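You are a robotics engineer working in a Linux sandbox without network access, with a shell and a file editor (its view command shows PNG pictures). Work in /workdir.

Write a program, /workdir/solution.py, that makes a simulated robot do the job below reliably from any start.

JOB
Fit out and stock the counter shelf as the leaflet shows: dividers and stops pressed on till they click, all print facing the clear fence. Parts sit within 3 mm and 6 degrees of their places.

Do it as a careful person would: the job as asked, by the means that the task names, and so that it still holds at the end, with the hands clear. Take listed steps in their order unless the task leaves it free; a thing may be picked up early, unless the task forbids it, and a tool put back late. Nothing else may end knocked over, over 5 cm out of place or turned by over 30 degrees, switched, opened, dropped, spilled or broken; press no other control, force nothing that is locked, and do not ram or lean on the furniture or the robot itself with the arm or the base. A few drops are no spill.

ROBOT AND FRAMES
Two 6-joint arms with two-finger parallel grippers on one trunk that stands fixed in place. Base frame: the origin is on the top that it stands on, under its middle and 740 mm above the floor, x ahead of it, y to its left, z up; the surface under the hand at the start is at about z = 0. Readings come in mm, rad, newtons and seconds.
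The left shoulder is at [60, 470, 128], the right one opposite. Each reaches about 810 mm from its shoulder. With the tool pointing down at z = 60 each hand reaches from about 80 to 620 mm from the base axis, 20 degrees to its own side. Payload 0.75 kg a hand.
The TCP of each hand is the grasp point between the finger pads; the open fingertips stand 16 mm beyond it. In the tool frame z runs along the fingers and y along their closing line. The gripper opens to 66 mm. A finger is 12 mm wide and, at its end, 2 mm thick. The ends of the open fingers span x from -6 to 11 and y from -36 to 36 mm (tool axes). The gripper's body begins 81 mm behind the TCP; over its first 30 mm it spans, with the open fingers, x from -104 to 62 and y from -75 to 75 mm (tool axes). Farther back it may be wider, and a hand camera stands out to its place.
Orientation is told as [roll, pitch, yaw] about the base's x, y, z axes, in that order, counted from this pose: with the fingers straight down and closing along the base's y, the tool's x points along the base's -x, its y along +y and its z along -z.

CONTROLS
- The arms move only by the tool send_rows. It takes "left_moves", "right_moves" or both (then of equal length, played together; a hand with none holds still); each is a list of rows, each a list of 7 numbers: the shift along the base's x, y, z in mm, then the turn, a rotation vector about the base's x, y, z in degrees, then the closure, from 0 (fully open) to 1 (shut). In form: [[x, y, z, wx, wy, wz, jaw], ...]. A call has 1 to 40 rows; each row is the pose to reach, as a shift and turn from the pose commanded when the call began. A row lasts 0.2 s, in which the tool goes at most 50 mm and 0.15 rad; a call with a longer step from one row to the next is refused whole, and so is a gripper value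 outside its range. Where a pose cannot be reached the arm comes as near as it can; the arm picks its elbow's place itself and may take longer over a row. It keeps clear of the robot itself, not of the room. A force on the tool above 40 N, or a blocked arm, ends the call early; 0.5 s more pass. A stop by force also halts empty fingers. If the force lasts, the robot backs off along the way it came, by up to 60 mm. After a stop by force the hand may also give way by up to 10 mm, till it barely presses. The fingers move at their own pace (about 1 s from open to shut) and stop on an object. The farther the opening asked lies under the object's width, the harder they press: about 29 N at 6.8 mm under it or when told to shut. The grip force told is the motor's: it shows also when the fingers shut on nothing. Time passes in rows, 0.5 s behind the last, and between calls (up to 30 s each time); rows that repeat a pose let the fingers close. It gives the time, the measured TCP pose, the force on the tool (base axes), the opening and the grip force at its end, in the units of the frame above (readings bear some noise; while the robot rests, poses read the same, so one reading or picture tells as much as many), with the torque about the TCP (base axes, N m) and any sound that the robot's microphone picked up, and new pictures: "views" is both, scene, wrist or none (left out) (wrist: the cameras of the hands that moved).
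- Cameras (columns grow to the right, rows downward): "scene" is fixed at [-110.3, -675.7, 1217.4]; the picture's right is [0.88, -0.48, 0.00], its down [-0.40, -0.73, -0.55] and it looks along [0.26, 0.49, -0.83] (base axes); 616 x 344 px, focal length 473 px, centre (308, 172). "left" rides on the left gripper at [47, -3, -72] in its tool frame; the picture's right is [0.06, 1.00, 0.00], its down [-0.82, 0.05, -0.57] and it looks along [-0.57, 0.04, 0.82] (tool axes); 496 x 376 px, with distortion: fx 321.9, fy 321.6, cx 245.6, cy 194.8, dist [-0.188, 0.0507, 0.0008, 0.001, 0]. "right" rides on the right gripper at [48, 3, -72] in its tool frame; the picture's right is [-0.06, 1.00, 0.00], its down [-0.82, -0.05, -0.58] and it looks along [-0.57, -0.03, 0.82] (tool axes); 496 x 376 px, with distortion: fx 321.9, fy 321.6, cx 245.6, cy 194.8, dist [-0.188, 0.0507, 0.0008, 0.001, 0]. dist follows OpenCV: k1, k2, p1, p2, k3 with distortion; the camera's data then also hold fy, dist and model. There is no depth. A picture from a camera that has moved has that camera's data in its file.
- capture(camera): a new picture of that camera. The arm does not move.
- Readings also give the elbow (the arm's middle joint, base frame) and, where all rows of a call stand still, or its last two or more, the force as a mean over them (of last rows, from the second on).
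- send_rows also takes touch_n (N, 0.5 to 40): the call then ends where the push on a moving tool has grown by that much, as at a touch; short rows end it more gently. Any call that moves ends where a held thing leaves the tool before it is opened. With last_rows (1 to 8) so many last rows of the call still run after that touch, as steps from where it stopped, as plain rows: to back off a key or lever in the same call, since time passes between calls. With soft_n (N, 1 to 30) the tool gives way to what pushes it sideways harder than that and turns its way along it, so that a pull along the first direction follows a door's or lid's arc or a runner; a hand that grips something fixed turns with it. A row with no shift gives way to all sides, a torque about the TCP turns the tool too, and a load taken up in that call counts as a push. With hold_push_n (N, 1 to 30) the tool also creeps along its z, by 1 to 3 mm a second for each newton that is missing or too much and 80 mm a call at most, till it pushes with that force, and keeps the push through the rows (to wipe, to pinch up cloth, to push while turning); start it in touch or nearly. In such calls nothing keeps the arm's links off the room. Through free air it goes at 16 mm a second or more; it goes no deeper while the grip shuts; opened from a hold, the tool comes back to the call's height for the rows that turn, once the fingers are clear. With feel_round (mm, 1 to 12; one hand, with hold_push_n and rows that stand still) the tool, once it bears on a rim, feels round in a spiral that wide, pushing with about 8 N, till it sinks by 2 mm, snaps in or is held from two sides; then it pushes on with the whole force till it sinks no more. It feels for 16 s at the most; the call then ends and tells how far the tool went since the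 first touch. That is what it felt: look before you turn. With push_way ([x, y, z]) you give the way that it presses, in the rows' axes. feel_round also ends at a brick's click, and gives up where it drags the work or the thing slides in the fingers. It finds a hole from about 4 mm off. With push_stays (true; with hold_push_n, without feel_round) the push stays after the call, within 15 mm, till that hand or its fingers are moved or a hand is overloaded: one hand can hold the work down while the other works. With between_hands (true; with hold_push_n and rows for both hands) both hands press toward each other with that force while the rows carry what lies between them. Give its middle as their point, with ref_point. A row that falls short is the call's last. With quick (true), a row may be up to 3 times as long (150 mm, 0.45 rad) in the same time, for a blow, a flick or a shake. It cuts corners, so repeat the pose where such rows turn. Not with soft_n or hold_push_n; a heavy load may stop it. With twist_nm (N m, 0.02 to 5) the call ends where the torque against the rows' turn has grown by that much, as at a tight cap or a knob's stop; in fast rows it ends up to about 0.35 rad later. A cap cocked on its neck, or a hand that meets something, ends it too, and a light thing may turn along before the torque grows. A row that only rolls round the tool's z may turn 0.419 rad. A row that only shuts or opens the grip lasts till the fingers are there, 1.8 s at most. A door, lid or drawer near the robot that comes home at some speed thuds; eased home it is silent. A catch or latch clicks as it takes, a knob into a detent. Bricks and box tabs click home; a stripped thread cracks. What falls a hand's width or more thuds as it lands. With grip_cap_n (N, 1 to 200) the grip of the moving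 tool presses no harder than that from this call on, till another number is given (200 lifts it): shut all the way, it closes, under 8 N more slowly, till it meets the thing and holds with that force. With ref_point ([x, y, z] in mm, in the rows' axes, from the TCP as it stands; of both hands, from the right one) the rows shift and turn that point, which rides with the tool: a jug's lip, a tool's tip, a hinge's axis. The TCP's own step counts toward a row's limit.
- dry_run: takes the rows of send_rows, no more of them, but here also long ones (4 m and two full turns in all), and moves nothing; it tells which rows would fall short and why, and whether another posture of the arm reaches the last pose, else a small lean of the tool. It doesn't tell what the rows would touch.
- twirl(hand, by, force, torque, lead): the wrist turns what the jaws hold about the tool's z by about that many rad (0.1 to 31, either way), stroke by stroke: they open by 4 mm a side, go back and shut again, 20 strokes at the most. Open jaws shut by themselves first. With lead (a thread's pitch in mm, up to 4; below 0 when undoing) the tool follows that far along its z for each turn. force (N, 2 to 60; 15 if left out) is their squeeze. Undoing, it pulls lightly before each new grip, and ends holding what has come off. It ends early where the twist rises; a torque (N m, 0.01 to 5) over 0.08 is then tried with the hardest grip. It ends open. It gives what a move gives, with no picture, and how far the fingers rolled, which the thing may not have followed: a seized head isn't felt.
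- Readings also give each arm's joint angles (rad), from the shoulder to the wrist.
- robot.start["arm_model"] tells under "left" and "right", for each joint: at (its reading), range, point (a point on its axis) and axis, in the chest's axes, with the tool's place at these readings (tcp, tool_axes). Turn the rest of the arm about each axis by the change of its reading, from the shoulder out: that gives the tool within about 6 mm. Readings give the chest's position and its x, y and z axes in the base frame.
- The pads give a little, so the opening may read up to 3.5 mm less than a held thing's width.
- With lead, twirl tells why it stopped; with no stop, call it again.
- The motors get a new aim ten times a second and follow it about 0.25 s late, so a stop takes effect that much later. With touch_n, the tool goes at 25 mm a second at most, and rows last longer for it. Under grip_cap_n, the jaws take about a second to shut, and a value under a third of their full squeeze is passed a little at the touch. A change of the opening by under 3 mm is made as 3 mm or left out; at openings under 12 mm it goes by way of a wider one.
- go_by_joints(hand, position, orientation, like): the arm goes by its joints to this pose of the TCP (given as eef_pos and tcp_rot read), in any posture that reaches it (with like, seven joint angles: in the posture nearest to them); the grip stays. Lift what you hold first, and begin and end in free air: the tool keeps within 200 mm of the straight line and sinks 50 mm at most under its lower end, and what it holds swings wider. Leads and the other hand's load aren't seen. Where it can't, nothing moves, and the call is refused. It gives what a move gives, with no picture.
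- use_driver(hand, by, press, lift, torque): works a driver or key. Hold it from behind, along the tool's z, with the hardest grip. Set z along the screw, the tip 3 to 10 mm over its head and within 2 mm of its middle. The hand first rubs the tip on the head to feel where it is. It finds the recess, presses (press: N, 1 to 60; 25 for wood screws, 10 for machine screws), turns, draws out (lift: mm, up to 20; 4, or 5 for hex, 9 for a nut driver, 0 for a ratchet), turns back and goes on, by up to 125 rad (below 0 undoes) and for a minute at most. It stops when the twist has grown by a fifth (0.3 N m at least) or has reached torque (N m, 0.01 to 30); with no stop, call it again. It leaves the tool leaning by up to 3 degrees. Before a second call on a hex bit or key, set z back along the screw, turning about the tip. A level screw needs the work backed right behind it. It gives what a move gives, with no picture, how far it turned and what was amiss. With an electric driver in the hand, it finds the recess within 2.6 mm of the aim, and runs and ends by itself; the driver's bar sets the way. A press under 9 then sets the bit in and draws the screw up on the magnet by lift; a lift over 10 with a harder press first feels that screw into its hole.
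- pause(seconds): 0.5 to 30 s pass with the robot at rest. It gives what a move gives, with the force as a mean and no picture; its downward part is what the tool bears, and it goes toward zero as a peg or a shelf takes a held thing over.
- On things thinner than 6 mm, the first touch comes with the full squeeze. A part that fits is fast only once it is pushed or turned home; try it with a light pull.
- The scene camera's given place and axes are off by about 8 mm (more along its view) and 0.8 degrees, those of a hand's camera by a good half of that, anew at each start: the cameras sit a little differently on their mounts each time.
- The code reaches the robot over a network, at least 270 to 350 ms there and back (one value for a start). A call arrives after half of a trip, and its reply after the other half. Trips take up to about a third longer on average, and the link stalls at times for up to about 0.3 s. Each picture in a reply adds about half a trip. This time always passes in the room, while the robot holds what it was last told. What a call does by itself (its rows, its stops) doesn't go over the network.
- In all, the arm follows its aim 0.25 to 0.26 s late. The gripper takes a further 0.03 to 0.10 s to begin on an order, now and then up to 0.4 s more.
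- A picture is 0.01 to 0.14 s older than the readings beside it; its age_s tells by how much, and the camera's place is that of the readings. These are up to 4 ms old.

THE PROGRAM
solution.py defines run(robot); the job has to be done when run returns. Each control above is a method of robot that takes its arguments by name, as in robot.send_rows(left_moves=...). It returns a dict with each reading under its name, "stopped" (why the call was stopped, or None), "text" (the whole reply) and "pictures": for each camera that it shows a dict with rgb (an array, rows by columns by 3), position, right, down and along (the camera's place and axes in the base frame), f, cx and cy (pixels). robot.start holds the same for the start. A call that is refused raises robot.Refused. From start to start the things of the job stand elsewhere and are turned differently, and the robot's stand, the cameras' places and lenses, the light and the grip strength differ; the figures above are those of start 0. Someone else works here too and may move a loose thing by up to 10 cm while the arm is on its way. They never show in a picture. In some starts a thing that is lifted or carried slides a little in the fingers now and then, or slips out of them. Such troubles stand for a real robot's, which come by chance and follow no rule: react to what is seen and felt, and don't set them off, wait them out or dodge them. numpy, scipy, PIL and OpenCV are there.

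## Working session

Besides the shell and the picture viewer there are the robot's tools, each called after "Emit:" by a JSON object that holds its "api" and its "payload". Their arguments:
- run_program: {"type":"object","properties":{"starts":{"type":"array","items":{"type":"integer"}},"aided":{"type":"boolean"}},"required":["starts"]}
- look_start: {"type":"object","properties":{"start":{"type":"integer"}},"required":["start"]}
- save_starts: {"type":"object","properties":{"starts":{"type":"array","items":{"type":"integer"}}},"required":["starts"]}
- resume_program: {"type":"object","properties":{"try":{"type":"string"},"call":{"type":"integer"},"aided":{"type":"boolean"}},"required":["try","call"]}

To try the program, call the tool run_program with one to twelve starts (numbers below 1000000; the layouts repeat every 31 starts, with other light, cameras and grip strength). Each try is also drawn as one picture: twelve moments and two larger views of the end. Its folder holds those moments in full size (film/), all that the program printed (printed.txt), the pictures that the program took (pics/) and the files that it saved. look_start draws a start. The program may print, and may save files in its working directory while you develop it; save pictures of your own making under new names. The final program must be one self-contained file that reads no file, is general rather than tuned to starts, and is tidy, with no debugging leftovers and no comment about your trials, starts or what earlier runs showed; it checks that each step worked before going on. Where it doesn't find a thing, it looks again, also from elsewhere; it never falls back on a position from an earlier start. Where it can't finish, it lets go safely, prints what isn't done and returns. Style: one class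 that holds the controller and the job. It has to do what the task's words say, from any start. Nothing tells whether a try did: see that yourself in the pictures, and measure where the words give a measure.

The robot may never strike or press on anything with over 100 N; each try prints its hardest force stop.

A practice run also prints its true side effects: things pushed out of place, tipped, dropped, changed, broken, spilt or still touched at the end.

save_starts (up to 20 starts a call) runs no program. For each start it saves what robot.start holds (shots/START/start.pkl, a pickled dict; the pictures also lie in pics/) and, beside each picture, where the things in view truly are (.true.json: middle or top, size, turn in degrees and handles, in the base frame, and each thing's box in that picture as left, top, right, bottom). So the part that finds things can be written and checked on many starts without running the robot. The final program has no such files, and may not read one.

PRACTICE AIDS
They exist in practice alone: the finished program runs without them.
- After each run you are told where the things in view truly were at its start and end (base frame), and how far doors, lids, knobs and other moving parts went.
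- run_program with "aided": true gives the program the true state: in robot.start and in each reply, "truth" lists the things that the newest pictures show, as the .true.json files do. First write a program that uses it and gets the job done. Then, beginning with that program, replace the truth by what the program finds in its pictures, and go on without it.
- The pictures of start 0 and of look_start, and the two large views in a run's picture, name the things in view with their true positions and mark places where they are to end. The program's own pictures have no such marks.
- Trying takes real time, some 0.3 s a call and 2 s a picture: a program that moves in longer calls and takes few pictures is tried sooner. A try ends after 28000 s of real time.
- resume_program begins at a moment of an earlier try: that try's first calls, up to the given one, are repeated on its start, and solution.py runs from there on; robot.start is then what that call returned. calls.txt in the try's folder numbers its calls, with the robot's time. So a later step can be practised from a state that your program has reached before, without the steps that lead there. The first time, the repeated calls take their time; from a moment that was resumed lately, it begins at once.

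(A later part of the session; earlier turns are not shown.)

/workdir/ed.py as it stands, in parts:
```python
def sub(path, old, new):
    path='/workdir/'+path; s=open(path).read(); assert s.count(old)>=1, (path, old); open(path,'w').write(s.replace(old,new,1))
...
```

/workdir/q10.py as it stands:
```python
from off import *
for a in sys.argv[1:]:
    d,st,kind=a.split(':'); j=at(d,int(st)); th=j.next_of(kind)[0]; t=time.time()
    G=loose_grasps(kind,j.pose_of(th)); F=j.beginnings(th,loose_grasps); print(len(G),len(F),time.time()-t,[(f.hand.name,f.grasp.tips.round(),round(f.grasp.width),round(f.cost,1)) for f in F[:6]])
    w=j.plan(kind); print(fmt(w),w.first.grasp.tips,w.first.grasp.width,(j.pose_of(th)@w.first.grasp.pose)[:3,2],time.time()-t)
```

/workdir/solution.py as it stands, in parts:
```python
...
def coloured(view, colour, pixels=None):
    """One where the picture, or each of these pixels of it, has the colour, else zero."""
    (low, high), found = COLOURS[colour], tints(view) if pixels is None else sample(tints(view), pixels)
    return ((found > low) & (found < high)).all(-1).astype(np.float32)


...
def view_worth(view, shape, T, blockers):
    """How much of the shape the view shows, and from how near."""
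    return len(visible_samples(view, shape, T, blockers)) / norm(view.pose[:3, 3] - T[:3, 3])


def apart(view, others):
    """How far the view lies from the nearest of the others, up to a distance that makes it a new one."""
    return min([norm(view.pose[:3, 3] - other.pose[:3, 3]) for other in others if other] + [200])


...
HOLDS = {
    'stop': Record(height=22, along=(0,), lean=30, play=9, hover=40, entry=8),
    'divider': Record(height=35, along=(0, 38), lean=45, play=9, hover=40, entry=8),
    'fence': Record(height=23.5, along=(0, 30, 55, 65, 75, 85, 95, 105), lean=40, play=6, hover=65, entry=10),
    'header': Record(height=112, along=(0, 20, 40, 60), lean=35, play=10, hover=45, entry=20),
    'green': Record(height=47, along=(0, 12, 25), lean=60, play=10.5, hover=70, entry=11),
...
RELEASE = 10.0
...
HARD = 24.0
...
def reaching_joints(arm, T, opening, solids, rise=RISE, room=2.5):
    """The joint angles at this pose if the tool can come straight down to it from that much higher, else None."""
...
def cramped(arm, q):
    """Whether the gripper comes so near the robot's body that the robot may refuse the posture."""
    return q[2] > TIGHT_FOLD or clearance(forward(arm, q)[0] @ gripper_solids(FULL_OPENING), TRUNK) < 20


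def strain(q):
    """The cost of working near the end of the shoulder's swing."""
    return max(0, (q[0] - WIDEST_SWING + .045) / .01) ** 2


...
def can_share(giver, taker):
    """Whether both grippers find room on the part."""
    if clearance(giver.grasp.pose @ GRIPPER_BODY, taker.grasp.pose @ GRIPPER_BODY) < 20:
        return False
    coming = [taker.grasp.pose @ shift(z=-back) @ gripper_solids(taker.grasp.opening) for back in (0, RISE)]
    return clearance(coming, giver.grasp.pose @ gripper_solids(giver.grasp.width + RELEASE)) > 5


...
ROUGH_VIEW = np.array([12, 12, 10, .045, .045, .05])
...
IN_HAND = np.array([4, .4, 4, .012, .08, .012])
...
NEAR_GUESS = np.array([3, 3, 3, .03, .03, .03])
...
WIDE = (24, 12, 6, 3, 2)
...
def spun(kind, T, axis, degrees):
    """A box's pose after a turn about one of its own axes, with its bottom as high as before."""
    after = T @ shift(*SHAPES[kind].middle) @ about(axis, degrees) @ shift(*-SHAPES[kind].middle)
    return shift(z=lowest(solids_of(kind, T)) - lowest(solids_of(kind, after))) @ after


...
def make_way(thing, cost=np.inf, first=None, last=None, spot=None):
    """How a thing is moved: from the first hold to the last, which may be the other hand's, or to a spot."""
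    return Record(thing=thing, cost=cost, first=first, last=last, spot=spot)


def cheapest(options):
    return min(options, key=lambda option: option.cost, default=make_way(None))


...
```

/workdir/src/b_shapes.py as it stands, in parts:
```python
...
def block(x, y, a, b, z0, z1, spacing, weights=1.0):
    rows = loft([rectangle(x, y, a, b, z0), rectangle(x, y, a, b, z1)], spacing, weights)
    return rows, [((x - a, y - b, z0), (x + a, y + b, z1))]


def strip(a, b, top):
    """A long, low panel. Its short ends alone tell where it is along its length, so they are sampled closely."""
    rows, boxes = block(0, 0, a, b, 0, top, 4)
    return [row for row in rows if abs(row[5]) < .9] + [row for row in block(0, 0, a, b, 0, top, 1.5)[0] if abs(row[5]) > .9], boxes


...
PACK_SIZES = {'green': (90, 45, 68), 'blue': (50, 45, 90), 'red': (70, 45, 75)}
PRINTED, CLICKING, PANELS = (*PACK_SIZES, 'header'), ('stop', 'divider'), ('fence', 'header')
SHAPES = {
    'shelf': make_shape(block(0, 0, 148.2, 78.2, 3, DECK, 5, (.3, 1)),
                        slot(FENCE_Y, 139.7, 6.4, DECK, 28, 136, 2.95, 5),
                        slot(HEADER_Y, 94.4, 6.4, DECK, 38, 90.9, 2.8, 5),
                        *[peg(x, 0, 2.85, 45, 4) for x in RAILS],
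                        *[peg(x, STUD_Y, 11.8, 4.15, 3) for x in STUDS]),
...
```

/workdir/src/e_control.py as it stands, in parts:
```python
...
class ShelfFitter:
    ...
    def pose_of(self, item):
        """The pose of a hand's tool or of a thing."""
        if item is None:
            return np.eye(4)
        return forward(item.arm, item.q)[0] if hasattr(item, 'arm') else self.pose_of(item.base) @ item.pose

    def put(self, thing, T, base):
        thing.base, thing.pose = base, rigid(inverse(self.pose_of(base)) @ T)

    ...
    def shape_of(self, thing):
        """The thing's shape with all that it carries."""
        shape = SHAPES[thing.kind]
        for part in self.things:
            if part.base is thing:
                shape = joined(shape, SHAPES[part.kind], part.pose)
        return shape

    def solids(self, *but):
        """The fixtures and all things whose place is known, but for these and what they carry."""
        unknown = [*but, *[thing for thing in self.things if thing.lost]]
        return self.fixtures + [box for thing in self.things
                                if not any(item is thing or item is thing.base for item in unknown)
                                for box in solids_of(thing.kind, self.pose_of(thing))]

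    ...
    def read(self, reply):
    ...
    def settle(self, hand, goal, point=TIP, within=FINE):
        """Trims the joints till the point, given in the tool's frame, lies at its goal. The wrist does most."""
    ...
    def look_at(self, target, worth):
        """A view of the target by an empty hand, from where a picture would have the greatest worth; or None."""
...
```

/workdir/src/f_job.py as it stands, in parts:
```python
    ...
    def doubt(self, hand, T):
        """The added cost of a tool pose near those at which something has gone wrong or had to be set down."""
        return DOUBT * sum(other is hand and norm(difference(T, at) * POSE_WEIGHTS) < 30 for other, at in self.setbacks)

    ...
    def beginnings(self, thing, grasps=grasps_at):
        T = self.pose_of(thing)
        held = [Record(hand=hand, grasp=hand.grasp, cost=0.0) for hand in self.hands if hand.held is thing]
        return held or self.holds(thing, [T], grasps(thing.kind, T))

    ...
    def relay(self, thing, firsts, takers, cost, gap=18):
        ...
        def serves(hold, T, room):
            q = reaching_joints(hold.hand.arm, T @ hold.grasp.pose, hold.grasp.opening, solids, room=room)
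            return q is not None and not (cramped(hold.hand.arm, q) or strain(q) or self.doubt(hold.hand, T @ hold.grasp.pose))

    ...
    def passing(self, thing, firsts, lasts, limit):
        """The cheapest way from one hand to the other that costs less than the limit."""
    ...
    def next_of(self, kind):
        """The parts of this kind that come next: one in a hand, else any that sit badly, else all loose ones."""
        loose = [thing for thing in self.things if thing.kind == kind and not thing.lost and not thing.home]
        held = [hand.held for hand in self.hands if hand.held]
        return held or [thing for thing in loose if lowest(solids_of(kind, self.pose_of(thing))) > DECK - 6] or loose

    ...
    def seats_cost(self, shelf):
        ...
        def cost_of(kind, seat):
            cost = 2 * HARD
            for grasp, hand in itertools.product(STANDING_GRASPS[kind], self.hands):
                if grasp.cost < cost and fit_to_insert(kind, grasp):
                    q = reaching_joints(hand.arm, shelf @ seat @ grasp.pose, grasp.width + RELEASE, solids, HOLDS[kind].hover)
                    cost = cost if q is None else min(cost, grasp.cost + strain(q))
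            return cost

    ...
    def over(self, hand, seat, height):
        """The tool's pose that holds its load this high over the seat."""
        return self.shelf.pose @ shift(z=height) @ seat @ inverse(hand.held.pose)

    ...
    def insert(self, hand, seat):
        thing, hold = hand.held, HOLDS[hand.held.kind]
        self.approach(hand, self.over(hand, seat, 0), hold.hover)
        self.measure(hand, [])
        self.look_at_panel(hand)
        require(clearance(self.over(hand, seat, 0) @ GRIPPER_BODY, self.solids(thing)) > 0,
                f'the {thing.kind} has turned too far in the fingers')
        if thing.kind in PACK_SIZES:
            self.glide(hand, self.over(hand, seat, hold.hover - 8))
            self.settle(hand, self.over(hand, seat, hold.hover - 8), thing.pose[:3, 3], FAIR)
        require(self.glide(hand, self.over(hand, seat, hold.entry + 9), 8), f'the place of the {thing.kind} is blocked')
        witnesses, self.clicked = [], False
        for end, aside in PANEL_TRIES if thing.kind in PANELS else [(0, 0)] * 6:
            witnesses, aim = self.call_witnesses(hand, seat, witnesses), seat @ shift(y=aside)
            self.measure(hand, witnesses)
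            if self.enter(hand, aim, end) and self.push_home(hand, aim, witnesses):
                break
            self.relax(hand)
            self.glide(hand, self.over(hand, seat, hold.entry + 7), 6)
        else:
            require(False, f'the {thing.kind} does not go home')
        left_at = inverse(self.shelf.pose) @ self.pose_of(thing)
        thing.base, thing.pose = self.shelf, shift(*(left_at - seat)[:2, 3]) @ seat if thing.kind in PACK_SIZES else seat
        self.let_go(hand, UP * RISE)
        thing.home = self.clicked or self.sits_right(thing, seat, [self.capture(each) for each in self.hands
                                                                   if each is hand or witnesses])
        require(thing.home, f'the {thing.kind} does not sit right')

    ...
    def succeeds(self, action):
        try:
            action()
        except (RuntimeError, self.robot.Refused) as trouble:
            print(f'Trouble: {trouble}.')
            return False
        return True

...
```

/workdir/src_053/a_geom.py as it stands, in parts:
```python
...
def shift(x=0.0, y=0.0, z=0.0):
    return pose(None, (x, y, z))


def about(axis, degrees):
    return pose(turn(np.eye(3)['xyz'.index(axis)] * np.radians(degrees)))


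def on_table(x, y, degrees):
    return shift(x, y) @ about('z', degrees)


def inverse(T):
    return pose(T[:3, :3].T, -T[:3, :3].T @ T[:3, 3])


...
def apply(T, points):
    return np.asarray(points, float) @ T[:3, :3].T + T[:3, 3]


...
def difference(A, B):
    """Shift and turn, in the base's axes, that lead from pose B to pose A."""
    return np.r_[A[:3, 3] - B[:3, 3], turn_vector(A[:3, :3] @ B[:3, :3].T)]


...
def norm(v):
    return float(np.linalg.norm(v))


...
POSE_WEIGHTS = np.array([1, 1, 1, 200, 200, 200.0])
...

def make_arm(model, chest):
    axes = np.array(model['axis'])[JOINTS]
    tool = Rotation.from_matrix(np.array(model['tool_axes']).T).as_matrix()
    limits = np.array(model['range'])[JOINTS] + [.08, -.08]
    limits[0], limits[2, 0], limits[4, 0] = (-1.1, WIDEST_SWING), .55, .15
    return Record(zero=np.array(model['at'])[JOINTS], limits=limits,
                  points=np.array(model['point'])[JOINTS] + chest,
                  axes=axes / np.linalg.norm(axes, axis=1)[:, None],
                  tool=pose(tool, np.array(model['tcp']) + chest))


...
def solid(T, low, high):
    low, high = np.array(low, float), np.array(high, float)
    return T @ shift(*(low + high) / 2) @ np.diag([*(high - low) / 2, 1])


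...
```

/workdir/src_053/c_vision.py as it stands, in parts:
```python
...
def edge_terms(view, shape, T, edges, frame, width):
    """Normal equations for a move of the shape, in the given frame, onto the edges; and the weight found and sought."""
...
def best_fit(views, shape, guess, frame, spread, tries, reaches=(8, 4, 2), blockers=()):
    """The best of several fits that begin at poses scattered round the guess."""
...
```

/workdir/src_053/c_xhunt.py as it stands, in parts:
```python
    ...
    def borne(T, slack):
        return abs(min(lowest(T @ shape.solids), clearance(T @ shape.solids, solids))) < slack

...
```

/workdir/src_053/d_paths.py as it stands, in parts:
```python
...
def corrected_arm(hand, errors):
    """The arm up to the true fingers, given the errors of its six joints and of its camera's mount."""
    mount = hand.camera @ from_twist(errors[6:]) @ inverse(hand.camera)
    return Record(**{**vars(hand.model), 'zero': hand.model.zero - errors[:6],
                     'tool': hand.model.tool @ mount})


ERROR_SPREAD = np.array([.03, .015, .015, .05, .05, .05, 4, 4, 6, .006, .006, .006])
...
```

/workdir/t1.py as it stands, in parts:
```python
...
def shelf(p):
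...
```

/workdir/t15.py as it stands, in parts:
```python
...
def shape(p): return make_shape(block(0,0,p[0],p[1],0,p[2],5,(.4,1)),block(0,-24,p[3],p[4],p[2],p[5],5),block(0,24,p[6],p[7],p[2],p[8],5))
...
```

```bash
cd /workdir && cat src/c_xhunt.py src/d_paths.py
```

```text
# ---------------------------------------------------------------- the hunt for a thing that may lie in any way

DIRECTIONS = np.arange(8) * np.pi / 8
STRAY = 110.0
ASKEW = np.array([5, 5, 5, .08, .08, .08])
CHANCE = np.random.default_rng(0)


def line_strength(view, way):
    """How sharp an edge runs this way through each pixel, and which pixels lie on an edge's crest."""
    along = np.array([np.cos(way), np.sin(way)])
    x, y = np.meshgrid(*[np.arange(-7, 8)] * 2)
    kernel = np.exp(-.5 * ((x * along[0] + y * along[1]) / 3.5) ** 2 - .5 * ((y * along[0] - x * along[1]) / .6) ** 2)
    du, dv = slopes(view)
    rise = np.float32(dv * along[0] - du * along[1])
    size = np.sqrt((cv2.filter2D(rise - cv2.GaussianBlur(rise, (0, 0), 3), -1, kernel / kernel.sum()) ** 2).mean(2))
    plain = (cv2.filter2D(rise, -1, kernel) ** 2).mean(2)
    beside = [np.roll(plain, (round(side * along[0]), round(-side * along[1])), (0, 1)) for side in (1.2, -1.2)]
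    return size, (plain >= np.maximum(*beside)) & (plain > (.8 * size * kernel.sum()) ** 2)


def wooden(view):
    return cv2.morphologyEx(coloured(view, 'holder'), cv2.MORPH_CLOSE, np.ones((5, 5)))


def strange_edges(view, known, colour):
    """For each direction, each pixel's distance from an edge that runs that way and is none of a known thing."""
    explained = np.uint8(view.covered | (cv2.erode(wooden(view), np.ones((5, 5))) > 0))
    fitting = cv2.dilate(cv2.erode(coloured(view, colour), np.ones((3, 3))), np.ones((7, 7))) > 0 if colour else True
    for shape, T, blockers in known:
        index = visible_samples(view, shape, T, blockers)
        ends = [project(view, apply(T, shape.points[index] + s * shape.tangents[index]))[0] for s in (-3, 3)]
        cv2.polylines(explained, list(np.int32(np.round(np.stack(ends, 1)))), False, 1, 4)
    sizes, ridges = map(np.array, zip(*[line_strength(view, way) for way in DIRECTIONS]))
    least = np.maximum(.8 * sizes.max(0), max(.004, 3.8 * np.median(sizes[:, explained == 0])))
    return np.array([cv2.distanceTransform(np.uint8(~edges), cv2.DIST_L2, 3)
                     for edges in ridges & (sizes > least) & (explained == 0) & fitting])


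def edge_gains(distances, width):
    """How much nearer to an edge each pixel lies than its surroundings do."""
    near = np.exp(-.5 * np.minimum(distances / width, 9) ** 2)
    gains = np.array([each - cv2.GaussianBlur(each, (0, 0), 10 + 2 * width) for each in near])
    gains[:, [0, -1]] = gains[:, :, [0, -1]] = 0
    return gains


def edge_scores(views, gains, rows, R, p):
    """For many poses at once: what the edge samples gain in the views."""
    scores = np.zeros(len(p))
    for part in np.array_split(np.arange(len(p)), 1 + len(p) // 500):
        points, tangents = [rows[:, k:k + 3] @ R[part].transpose(0, 2, 1) for k in (0, 3)]
        points += p[part, None]
        for view, gain in zip(views, gains):
            eyes = np.einsum('ij,ijk->ik', view.pose[:3, 3] - p[part], R[part])
            facing = np.maximum(*[eyes @ rows[:, k:k + 3].T - (rows[:, :3] * rows[:, k:k + 3]).sum(1) for k in (6, 9)])
            pixels = project(view, points)[0]
            along = project(view, points + tangents)[0] - pixels
            way = np.int32(np.arctan2(along[..., 1], along[..., 0]) / DIRECTIONS[1] + 16.5) % len(DIRECTIONS)
            u, v = np.int32(np.clip(pixels + .5, 0, np.array(gain.shape[:0:-1]) - 1)).transpose(2, 0, 1)
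            scores[part] += (gain[way, v, u] * (facing > 0)).sum(1)
    return scores


def cells_round(spot, size):
    """Places on the table round the spot, and the odds that a thing has strayed to each."""
    cells = plan_cells(spot - 2.5 * STRAY, spot + 2.5 * STRAY + 1, 0, size).reshape(-1, 3)
    odds = np.exp(-.5 * (np.linalg.norm(cells - spot, axis=1) / STRAY) ** 2)
    return cells, odds / odds.sum()


def shows_wood(views, kind, T):
    """Whether the holder's colour fills most of the place that a part at this pose would cover."""
    points = apply(T, CHANCE.uniform(SHAPES[kind].low, SHAPES[kind].high, (80, 3)))
    shown = [sample(wooden(view), project(view, points)[0])[in_sight(view, points)] for view in views]
    return np.concatenate(shown + [[0]]).mean() > .65


def scattered_poses(kind, spot, solids, raised, count):
    """Turns and middles of a thing round the spot: at rest on the table, or raised and aslant near the solids."""
    (cells, odds), shape = cells_round(spot, 8), SHAPES[kind]
    middles, axes, halves = box_parts(solids)
    way = np.einsum('ijk,jkl->ijl', (cells[:, None] - middles) * (1, 1, 0), axes)
    beside = (np.abs(way) < halves + .4 * norm(shape.high - shape.low)).all(2)
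    heights = np.minimum((beside * (middles[:, 2] + halves[:, 2])).max(1), 75) * raised
    odds = odds * (1e-6 + (heights > 0))
    index, rests = CHANCE.choice(len(cells), count, p=odds / odds.sum()), CHANCE.choice(RESTS[kind], count)
    slants = CHANCE.normal(size=(count, 3)) * (.3, .3, 0) * raised * CHANCE.random((count, 1))
    R = (Rotation.from_rotvec(slants) * Rotation.from_rotvec(CHANCE.uniform(0, 2 * np.pi, (count, 1)) * UP)).as_matrix()
    z = rests[:, 2, :3] @ shape.middle + rests[:, 2, 3] + heights[index] * CHANCE.random(count)
    return R @ rests[:, :3, :3], cells[index] + z[:, None] * UP


def climb(kind, views, distances, R, p, raised):
    """Lets the best of the poses climb by random moves to ones that lie better on the edges; the best come first."""
    shape = SHAPES[kind]
    rows = shape.rows[np.linspace(0, len(shape.rows) - 1, 60).astype(int)]
    rows[:, :3] -= shape.middle
    freedom = np.array([1, 1, raised, raised, raised, 1]) * np.repeat([1.3, 3.2 / (shape.high - shape.low).max()], 3)
    for width, keep, tries in ((6, 1000, 1), (6, 700, 12), (5, 400, 16), (4, 200, 24), (3, 120, 30), (2, 100, 40)):
        gains = [edge_gains(each, width) for each in distances]
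        for _ in range(1 + 2 * (tries > 1)):
            moves = CHANCE.normal(size=(len(p) * tries, 6)) * CHANCE.random((len(p) * tries, 1)) * width * freedom
            moves[::tries] = 0
            R = Rotation.from_rotvec(moves[:, 3:]).as_matrix() @ np.repeat(R, tries, 0)
            p = np.repeat(p, tries, 0) + moves[:, :3]
            scores = edge_scores(views, gains, rows, R, p).reshape(-1, tries)
            best = np.argsort(-scores.max(1))[:keep]
            R, p = R[best * tries + scores.argmax(1)[best]], p[best * tries + scores.argmax(1)[best]]
    return [pose(turned, middle) @ shift(*-shape.middle) for turned, middle in zip(R, p)]


def hunt(kind, shape, views, spot, known, solids):
    """Fits of a thing that stands or lies anyhow round the spot, by the edges that nothing else explains."""
    def borne(T, slack):
        return abs(min(lowest(T @ shape.solids), clearance(T @ shape.solids, solids))) < slack

    distances, fits = [strange_edges(view, known, shape.colour) for view in views], []
    for raised in (False, True)[:1 + (kind in PLACES)]:
        tried = []
        for T in climb(kind, views, distances, *scattered_poses(kind, spot, solids, raised, 100000), raised):
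            if len(tried) < 10 and borne(T, 10) and all(norm(difference(T, other) * POSE_WEIGHTS) > 12 for other in tried):
                tried.append(T)
                frame = shift(*apply(T, SHAPES[kind].middle))
                fit = fit_shape(views, shape, T, frame, ASKEW if raised else RESTING, (5, 3, 2), solids)
                fit.worth = fit.score * fit.count ** .3 * (1 - .05 * raised)
                if borne(fit.pose, 4.5) and (kind == 'holder' or not shows_wood(views, kind, fit.pose)):
                    fits.append(fit)
    return sorted(fits, key=lambda fit: -fit.worth)


# ---------------------------------------------------------------- paths

TRUNK = [solid(np.eye(4), (-250, -36, 0), (24, 36, 800)),
         *[solid(about('z', degrees), (-r, -.42 * r, 0), (r, .42 * r, top))
           for r, top in ((51, 48), (38, 115)) for degrees in (0, 45, 90, 135)]]
UNSEEN_TABLE = [solid(np.eye(4), (-100, -900, 0), (900, 900, 150)), solid(np.eye(4), (480, -900, 0), (900, 900, 265))]
SIGHT = 20.0
FLOOR = 88.0


def tool_pose(position, yaw, pitch=0.0):
    return shift(*position) @ about('z', yaw) @ about('y', pitch) @ DOWN


def looking_pose(hand, target, distance, azimuth, elevation):
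    """The tool's pose that shows the target in the free part of the hand's picture."""
    T = tool_pose(target, azimuth, elevation + SIGHT - 90)
    return T @ shift(*(-hand.camera[:3, 3] - distance * about('y', -SIGHT)[:3, 2]))


def spaced(arm, waypoints, pace):
    """Joint angles along the waypoints, about pace mm apart."""
    dense = [waypoints[0]]
    for a, b in zip(waypoints, waypoints[1:]):
        dense += list(np.linspace(a, b, 2 + int(np.abs(b - a).max() / .1))[1:])
    poses = [forward(arm, q)[0] for q in dense]
    steps = [difference(b, a) for a, b in zip(poses, poses[1:])]
    lengths = np.cumsum([0] + [max(norm(d[:3]), 330 * norm(d[3:]), 1e-6) for d in steps])
    marks = np.linspace(0, lengths[-1], 2 + int(lengths[-1] / pace))[1:]
    return np.array([np.interp(marks, lengths, joint) for joint in np.array(dense).T]).T


def rows_to(arm, start, aims, jaw):
    """The rows that lead from one set of joint angles to each of the others."""
    steps = [difference(forward(arm, aim)[0], forward(arm, start)[0]) for aim in aims]
    return [[*map(float, np.r_[step[:3], np.degrees(step[3:])]), jaw] for step in steps]


def nearest_joints(arm, T, q, slack):
    """Joint angles near q that bring the tool to T or, at the end of its reach, within the slack of it; else None."""
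    exact = solve_joints(arm, T, q)
    if exact is not None:
        return exact
    near = least_squares(lambda x: difference(T, forward(arm, x)[0]) * POSE_WEIGHTS, np.clip(q, *arm.limits.T),
                         bounds=arm.limits.T, max_nfev=20)
    return near.x if norm(near.fun) < slack else None


def straight_line(arm, q, goal):
    """Joint angles that lead the tool straight to the goal, or None."""
    start = forward(arm, q)[0]
    way, line = difference(goal, start), []
    for part in np.linspace(0, 1, 2 + int(max(norm(way[:3]), 200 * norm(way[3:])) / 15))[1:]:
        q = nearest_joints(arm, moved(start, way * part), q, 5)
        if q is None:
            return None
        line.append(q)
    return line


def hand_solids(hand):
    """The gripper and what it holds, in the tool's frame."""
    held = solids_of(hand.held.kind, hand.held.pose) if hand.held else []
    return np.array([*gripper_solids(hand.opening), *held])


def link_solid(a, b, radius):
    way = (b - a) / norm(b - a)
    side = np.cross(way, (0, 0, 1) if abs(way[2]) < .9 else (1, 0, 0))
    side /= norm(side)
    return solid(pose(np.c_[way, side, np.cross(way, side)], a), (-radius,) * 3, (norm(b - a) + radius, radius, radius))


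def arm_solids(arm, q, opening):
    T, _, points = forward(arm, q)
    corners = [points[1] * (1, 1, 0), *points[1:5]]
    return [*T @ gripper_solids(opening), *[link_solid(a, b, 42) for a, b in zip(corners, corners[1:])]]


def arm_room(arm, carried, q, solids):
    """The tool's pose, and how far the forearm and what it carries are from the solids and from the table."""
    T, _, joints = forward(arm, q)
    moving = np.array([*T @ carried, link_solid(joints[2], joints[4], 36)])
    return Record(pose=T, gap=clearance(moving, solids), height=lowest(moving))


def raised(arm, q, height, pull):
    """The posture with the wrist that much higher and nearer its shoulder, or None."""
    T, _, joints = forward(arm, q)
    out = (joints[4] - joints[1]) * (1, 1, 0)
    return solve_joints(arm, shift(*(UP * height - pull * out / norm(out))) @ T, q)


def grow_route(arm, outs, ins, free):
    """Lengthens the ways out of the start and out of the goal by random steps till two of them join; or None."""
    trees, fold = (outs, ins), max(TIGHT_FOLD, outs[0][0][2], ins[0][0][2])
    for count in range(1600):
        near, far = trees[count % 2], trees[1 - count % 2]
        way = near[int(len(near) * CHANCE.random() ** .5)]
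        q = np.clip(way[-1] + CHANCE.normal(size=6) * CHANCE.choice([.05, .12, .3]), *arm.limits.T)
        if q[2] <= fold and abs(q[3]) < 1.5 and free(way[-1], q):
            near.append([*way, q])
            if free(q, far[-1][-1]):
                route = [*outs[-1], *ins[-1][::-1]]
                for k in range(len(route) - 2, 0, -1):
                    if free(route[k - 1], route[k + 1]):
                        del route[k]
                return route[1:]
    return None


def find_route(arm, carried, start, goal, solids, floor, margin=30.0):
    """Waypoints in joint angles from start to goal that keep the margin and the floor, as far as the two ends allow."""
    solids = np.array(solids)
    ends = [arm_room(arm, carried, q, solids) for q in (start, goal)]

    def free(a, b):
        for q in spaced(arm, [a, b], 20):
            room, gap, height = arm_room(arm, carried, q, solids), margin, floor
            for end in ends:
                way = difference(room.pose, end.pose)
                gap = min(gap, min(end.gap, .75 * end.gap) - 1.5 + .1 * norm(way[:3]))
                height = min(height, end.height - 3 + 2 * max(0, norm(way[:2]) + 100 * norm(way[3:]) - 15))
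            if room.gap < gap or room.height < height:
                return False
        return True

    def exits(q):
        lifted = [raised(arm, q, height, pull) for height, pull in
                  ((50, 0), (100, 0), (60, 40), (150, 0), (130, 70), (200, 130), (120, 170), (0, 110), (260, 220))]
        backed = solve_joints(arm, forward(arm, q)[0] @ shift(z=-90), q)
        return [q] + [end for end in (*lifted[:2], backed, *lifted[2:]) if end is not None and free(q, end)]

    if free(start, goal):
        return [goal]
    outs, ins = exits(start), exits(goal)
    pairs = sorted(itertools.product(enumerate(outs), enumerate(ins)), key=lambda pair: pair[0][0] + pair[1][0])
    for (_, a), (_, b) in pairs:
        if free(a, b):
            return [a, b, goal]
    for (_, a), (_, b) in pairs[::3]:
        folded = [np.r_[q[0], -.45, 1.6, 0, 1.9, q[5]] for q in (a, b)]
        if free(a, folded[0]) and free(*folded) and free(folded[1], b):
            return [a, *folded, b, goal]
    return grow_route(arm, [[start, q] for q in outs], [[goal, q] for q in ins], free)


# ---------------------------------------------------------------- calibration

def corrected_arm(hand, errors):
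    """The arm up to the true fingers, given the errors of its six joints and of its camera's mount."""
    mount = hand.camera @ from_twist(errors[6:]) @ inverse(hand.camera)
    return Record(**{**vars(hand.model), 'zero': hand.model.zero - errors[:6],
                     'tool': hand.model.tool @ mount})


ERROR_SPREAD = np.array([.03, .015, .015, .05, .05, .05, 4, 4, 6, .006, .006, .006])
SIGHTING_SPREAD = np.array([.6, .6, .6, .002, .002, .002])


def make_sighting(view, fit):
    """The shelf as the camera sees it, and the weights for a misfit, taken in the shelf's frame."""
    camera = inverse(fit.pose) @ view.pose
    R = camera[:3, :3]
    carry = np.block([[R, np.cross(camera[:3, 3], R.T).T], [np.zeros((3, 3)), R]]) * SIGHTING_SPREAD
    covariance = np.linalg.inv(fit.information) + carry @ carry.T
    return Record(hand=view.hand, q=view.q, shelf=inverse(camera), weights=np.linalg.inv(np.linalg.cholesky(covariance)))


def fit_errors(hands, sightings, shelf):
    """The errors of each arm and the shelf's pose that explain the sightings, and each one's misfit."""
    def misfits(x):
        arms = {hand.name: corrected_arm(hand, errors * ERROR_SPREAD) for hand, errors in zip(hands, x[3:].reshape(-1, 12))}
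        T = on_table(*x[:3])
        return np.array([s.weights @ twist_in(T, forward(arms[s.hand.name], s.q)[0] @ s.hand.camera @ s.shelf, T)
                         for s in sightings])

    def residuals(x):
        rows = misfits(x)
        squares = (rows ** 2).sum(1, keepdims=True) / 30 + 1e-9
        return np.r_[(rows * np.sqrt(np.log1p(squares) / squares)).ravel(), x[3:]]

    x = np.concatenate([[*shelf[:2, 3], heading(shelf)], *[hand.errors / ERROR_SPREAD for hand in hands]])
    x = least_squares(lambda x: np.r_[misfits(x).ravel(), x[3:]], x, loss='soft_l1', f_scale=3, max_nfev=15).x
    x = least_squares(residuals, x, max_nfev=15).x
    return x[3:].reshape(-1, 12) * ERROR_SPREAD, on_table(*x[:3]), np.linalg.norm(misfits(x), axis=1)
```

```bash
cd /workdir && cp -r src src_058 && awk 'length>120 {print FILENAME":"FNR":"$0}' src/*.py
```

```text
src/a_geom.py:230:        solids += [solid(np.eye(4), (x0, inner, z0), (x1, outer, z1)), solid(np.eye(4), (x0, -outer, z0), (x1, -inner, z1))]
src/b_shapes.py:58:    return [row for row in rows if abs(row[5]) < .9] + [row for row in block(0, 0, a, b, 0, top, 1.5)[0] if abs(row[5]) > .9], boxes
src/b_shapes.py:150:    slant = np.degrees(np.arctan((foot - 1.5) / (top - 11))) * np.sin(np.radians(degrees)) * (kind in CLICKING and axis == 'x')
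src/c_vision.py:113:        near, far, outside = [coloured(view, shape.colour, line[:, 1:-1] + (across.T * np.sign(outward)).T[:, None] * step)
src/c_vision.py:171:            H, g, found, sought = map(sum, zip(*[edge_terms(view, shape, T, edges, frame, width) for view, edges in seen]))
src/c_vision.py:187:                for body, block in zip(bodies, blocks) for view, eye in zip([own, *witnesses], [0, *blocks[len(bodies):]])
src/c_xhunt.py:124:            if len(tried) < 10 and borne(T, 10) and all(norm(difference(T, other) * POSE_WEIGHTS) > 12 for other in tried):
src/d_paths.py:169:    return Record(hand=view.hand, q=view.q, shelf=inverse(camera), weights=np.linalg.inv(np.linalg.cholesky(covariance)))
src/d_paths.py:175:        arms = {hand.name: corrected_arm(hand, errors * ERROR_SPREAD) for hand, errors in zip(hands, x[3:].reshape(-1, 12))}
src/e_control.py:273:                trials.append((best_fit([view], shape, place @ way, view.pose, ROUGH_VIEW, 10, WIDE).score, place @ way))
src/e_control.py:324:        return self.look_at(apply(T, shape.middle), lambda view: view_worth(view, shape, T, blockers) * apart(view, earlier))
src/e_control.py:350:        """Looks for a lost thing: round where it was last, then farther along and off its way, and all over the table."""
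src/e_control.py:388:                self.put(thing, spun(kind, spun(kind, T, 'z', 180 * (front < 0)), 'y', 180 * (upright < -.05)), thing.base)
src/f_job.py:12:            q = reaching_joints(hand.arm, T @ grasp.pose, grasp.width + RELEASE if releasing else grasp.opening, solids, rise)
src/f_job.py:51:            return q is not None and not (cramped(hold.hand.arm, q) or strain(q) or self.doubt(hold.hand, T @ hold.grasp.pose))
src/f_job.py:93:            way = self.passing(thing, firsts[:120], [t for t in takers if any(can_share(t, last) for last in backs)], np.inf)
src/f_job.py:138:        way, starts = make_way(None), sorted(((thing, self.beginnings(thing)) for thing in things), key=lambda s: -len(s[1]))
src/f_job.py:170:                    q = reaching_joints(hand.arm, shelf @ seat @ grasp.pose, grasp.width + RELEASE, solids, HOLDS[kind].hover)
src/f_job.py:314:        """A view by the other hand along this axis of the load, also of the shelf if it can, unlike the earlier ones."""
src/f_job.py:353:            bodies = [Record(shape=self.shape_of(item), pose=self.pose_of(item), guess=self.pose_of(item), spread=spread,
src/f_job.py:377:        self.settle(hand, self.over(hand, first, entry + 3), apply(thing.pose, (end * SHAPES[thing.kind].high[0], 0, 0)))
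src/f_job.py:448:        thing.base, thing.pose = self.shelf, shift(*(left_at - seat)[:2, 3]) @ seat if thing.kind in PACK_SIZES else seat
src/f_job.py:481:        return cheapest(hold for thing in self.next_of(kind) if thing.kind == kind for hold in self.beginnings(thing)).cost
```

```bash
cd /workdir && python3 - <<'EOF'
from ed import *
sub('src/a_geom.py','''        solids += [solid(np.eye(4), (x0, inner, z0), (x1, outer, z1)), solid(np.eye(4), (x0, -outer, z0), (x1, -inner, z1))]''',
'''        solids += [solid(np.eye(4), (x0, y0, z0), (x1, y1, z1)) for y0, y1 in ((inner, outer), (-outer, -inner))]''')
sub('src/b_shapes.py','''    rows, boxes = block(0, 0, a, b, 0, top, 4)
    return [row for row in rows if abs(row[5]) < .9] + [row for row in block(0, 0, a, b, 0, top, 1.5)[0] if abs(row[5]) > .9], boxes''',
'''    (wide, boxes), (close, _) = [block(0, 0, a, b, 0, top, spacing) for spacing in (4, 1.5)]
    return [row for row in wide if abs(row[5]) < .9] + [row for row in close if abs(row[5]) > .9], boxes''')
sub('src/b_shapes.py','''    slant = np.degrees(np.arctan((foot - 1.5) / (top - 11))) * np.sin(np.radians(degrees)) * (kind in CLICKING and axis == 'x')
    T = about(axis, degrees + slant) @ shift(*-SHAPES[kind].middle)''',
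'''    slant = np.degrees(np.arctan((foot - 1.5) / (top - 11))) if kind in CLICKING and axis == 'x' else 0
    T = about(axis, degrees + slant * np.sin(np.radians(degrees))) @ shift(*-SHAPES[kind].middle)''')
sub('src/c_vision.py','''        near, far, outside = [coloured(view, shape.colour, line[:, 1:-1] + (across.T * np.sign(outward)).T[:, None] * step)
                              for step in (-1.5, -3, 3)]''',
'''        out = (across.T * np.sign(outward)).T[:, None]
        near, far, outside = [coloured(view, shape.colour, line[:, 1:-1] + out * step) for step in (-1.5, -3, 3)]''')
sub('src/c_vision.py','''            H, g, found, sought = map(sum, zip(*[edge_terms(view, shape, T, edges, frame, width) for view, edges in seen]))''',
'''            terms = [edge_terms(view, shape, T, edges, frame, width) for view, edges in seen]
            H, g, found, sought = map(sum, zip(*terms))''')
sub('src/c_vision.py','''                for body, block in zip(bodies, blocks) for view, eye in zip([own, *witnesses], [0, *blocks[len(bodies):]])''',
'''                for body, block in zip(bodies, blocks)
                for view, eye in zip([own, *witnesses], [0, *blocks[len(bodies):]])''')
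sub('src/c_xhunt.py','''            if len(tried) < 10 and borne(T, 10) and all(norm(difference(T, other) * POSE_WEIGHTS) > 12 for other in tried):''',
'''            if len(tried) < 10 and borne(T, 10) and all(pose_gap(T, other) > 12 for other in tried):''')
sub('src/a_geom.py','''def make_arm(model, chest):''','''def pose_gap(A, B):
    """How far apart two poses are, with their turn counted as the way of a point at a hand's length."""
    return norm(difference(A, B) * POSE_WEIGHTS)


def make_arm(model, chest):''')
sub('src/f_job.py','''norm(difference(T, at) * POSE_WEIGHTS) < 30''','''pose_gap(T, at) < 30''')
sub('src/d_paths.py','''    return Record(hand=view.hand, q=view.q, shelf=inverse(camera), weights=np.linalg.inv(np.linalg.cholesky(covariance)))''',
'''    weights = np.linalg.inv(np.linalg.cholesky(covariance))
    return Record(hand=view.hand, q=view.q, shelf=inverse(camera), weights=weights)''')
sub('src/d_paths.py','''        arms = {hand.name: corrected_arm(hand, errors * ERROR_SPREAD) for hand, errors in zip(hands, x[3:].reshape(-1, 12))}
        T = on_table(*x[:3])''','''        T, errors = on_table(*x[:3]), x[3:].reshape(-1, 12) * ERROR_SPREAD
        arms = {hand.name: corrected_arm(hand, own) for hand, own in zip(hands, errors)}''')
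sub('src/e_control.py','''                trials.append((best_fit([view], shape, place @ way, view.pose, ROUGH_VIEW, 10, WIDE).score, place @ way))''',
'''                fit = best_fit([view], shape, place @ way, view.pose, ROUGH_VIEW, 10, WIDE)
                trials.append((fit.score, place @ way))''')
sub('src/e_control.py','''        return self.look_at(apply(T, shape.middle), lambda view: view_worth(view, shape, T, blockers) * apart(view, earlier))''',
'''        return self.look_at(apply(T, shape.middle),
                            lambda view: view_worth(view, shape, T, blockers) * apart(view, earlier))''')
sub('src/e_control.py','''"""Looks for a lost thing: round where it was last, then farther along and off its way, and all over the table."""''',
'''"""Looks for a lost thing: round where it was last, then along and off its way, and all over the table."""''')
sub('src/e_control.py','''                self.put(thing, spun(kind, spun(kind, T, 'z', 180 * (front < 0)), 'y', 180 * (upright < -.05)), thing.base)''',
'''                facing = spun(kind, T, 'z', 180 * (front < 0))
                self.put(thing, spun(kind, facing, 'y', 180 * (upright < -.05)), thing.base)''')
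sub('src/f_job.py','''            q = reaching_joints(hand.arm, T @ grasp.pose, grasp.width + RELEASE if releasing else grasp.opening, solids, rise)''',
'''            opening = grasp.width + RELEASE if releasing else grasp.opening
            q = reaching_joints(hand.arm, T @ grasp.pose, opening, solids, rise)''')
sub('src/f_job.py','''            q = reaching_joints(hold.hand.arm, T @ hold.grasp.pose, hold.grasp.opening, solids, room=room)
            return q is not None and not (cramped(hold.hand.arm, q) or strain(q) or self.doubt(hold.hand, T @ hold.grasp.pose))''',
'''            arm, tool = hold.hand.arm, T @ hold.grasp.pose
            q = reaching_joints(arm, tool, hold.grasp.opening, solids, room=room)
            return q is not None and not (cramped(arm, q) or strain(q) or self.doubt(hold.hand, tool))''')
sub('src/f_job.py','''            way = self.passing(thing, firsts[:120], [t for t in takers if any(can_share(t, last) for last in backs)], np.inf)''',
'''            givers_back = [taker for taker in takers if any(can_share(taker, last) for last in backs)]
            way = self.passing(thing, firsts[:120], givers_back, np.inf)''')
sub('src/f_job.py','''        way, starts = make_way(None), sorted(((thing, self.beginnings(thing)) for thing in things), key=lambda s: -len(s[1]))
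''','''        starts = sorted(((thing, self.beginnings(thing)) for thing in things), key=lambda start: -len(start[1]))
        way = make_way(None)
''')
sub('src/f_job.py','''            cost = 2 * HARD
            for grasp, hand''','''            cost, rise = 2 * HARD, HOLDS[kind].hover
            for grasp, hand''')
sub('src/f_job.py','''grasp.width + RELEASE, solids, HOLDS[kind].hover)''','''grasp.width + RELEASE, solids, rise)''')
sub('src/f_job.py','''"""A view by the other hand along this axis of the load, also of the shelf if it can, unlike the earlier ones."""''',
'''"""A view by the other hand along this axis of the load, with the shelf if it can, unlike the earlier ones."""''')
sub('src/f_job.py','''            bodies = [Record(shape=self.shape_of(item), pose=self.pose_of(item), guess=self.pose_of(item), spread=spread,
                             blockers=self.solids(item)) for item, spread in zip(items, (IN_HAND, NEAR_GUESS))]''',
'''            bodies = [Record(shape=self.shape_of(item), pose=self.pose_of(item), guess=self.pose_of(item),
                             spread=spread, blockers=self.solids(item))
                      for item, spread in zip(items, (IN_HAND, NEAR_GUESS))]''')
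sub('src/f_job.py','''        self.settle(hand, self.over(hand, first, entry + 3), apply(thing.pose, (end * SHAPES[thing.kind].high[0], 0, 0)))''',
'''        corner = apply(thing.pose, (end * SHAPES[thing.kind].high[0], 0, 0))
        self.settle(hand, self.over(hand, first, entry + 3), corner)''')
sub('src/f_job.py','''        left_at = inverse(self.shelf.pose) @ self.pose_of(thing)
        thing.base, thing.pose = self.shelf, shift(*(left_at - seat)[:2, 3]) @ seat if thing.kind in PACK_SIZES else seat''',
'''        off = (inverse(self.shelf.pose) @ self.pose_of(thing) - seat)[:2, 3]
        thing.base, thing.pose = self.shelf, shift(*off) @ seat if thing.kind in PACK_SIZES else seat''')
sub('src/f_job.py','''        return cheapest(hold for thing in self.next_of(kind) if thing.kind == kind for hold in self.beginnings(thing)).cost''',
'''        things = [thing for thing in self.next_of(kind) if thing.kind == kind]
        return cheapest(hold for thing in things for hold in self.beginnings(thing)).cost''')
sub('src/f_job.py','''except (RuntimeError, self.robot.Refused) as trouble:''','''except (RuntimeError, ValueError, LookupError, self.robot.Refused) as trouble:''')
EOF
awk 'length>120 {print FILENAME":"FNR":"$0}' src/*.py; python3 build.py; python3 -m pyflakes solution.py 2>&1 | head; python3 - <<'EOF'
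import ast,re
s=open('/workdir/solution.py').read(); t=ast.parse(s)
names=[n.name for n in ast.walk(t) if isinstance(n,ast.FunctionDef)]+[x.id for n in t.body if isinstance(n,ast.Assign) for y in n.targets for x in ast.walk(y) if isinstance(x,ast.Name)]
print([n for n in names if len(re.findall(r'\b'+n+r'\b',s))<2])
EOF
python3 q10.py 058_start167:$(ls runs/058_start167/state*.pkl | sed 's/.*state//; s/.pkl//' | sort -n | tail -2 | head -1):header 2>&1 | tail -5
```

```text
2391 lines
python3.13: No module named pyflakes
['run', '__init__']
  File "<string>", line 1576, in park
  File "<string>", line 1572, in travel
  File "<string>", line 1533, in follow
  File "<string>", line 1507, in send
AttributeError: 'Dry' object has no attribute 'send_rows'
```

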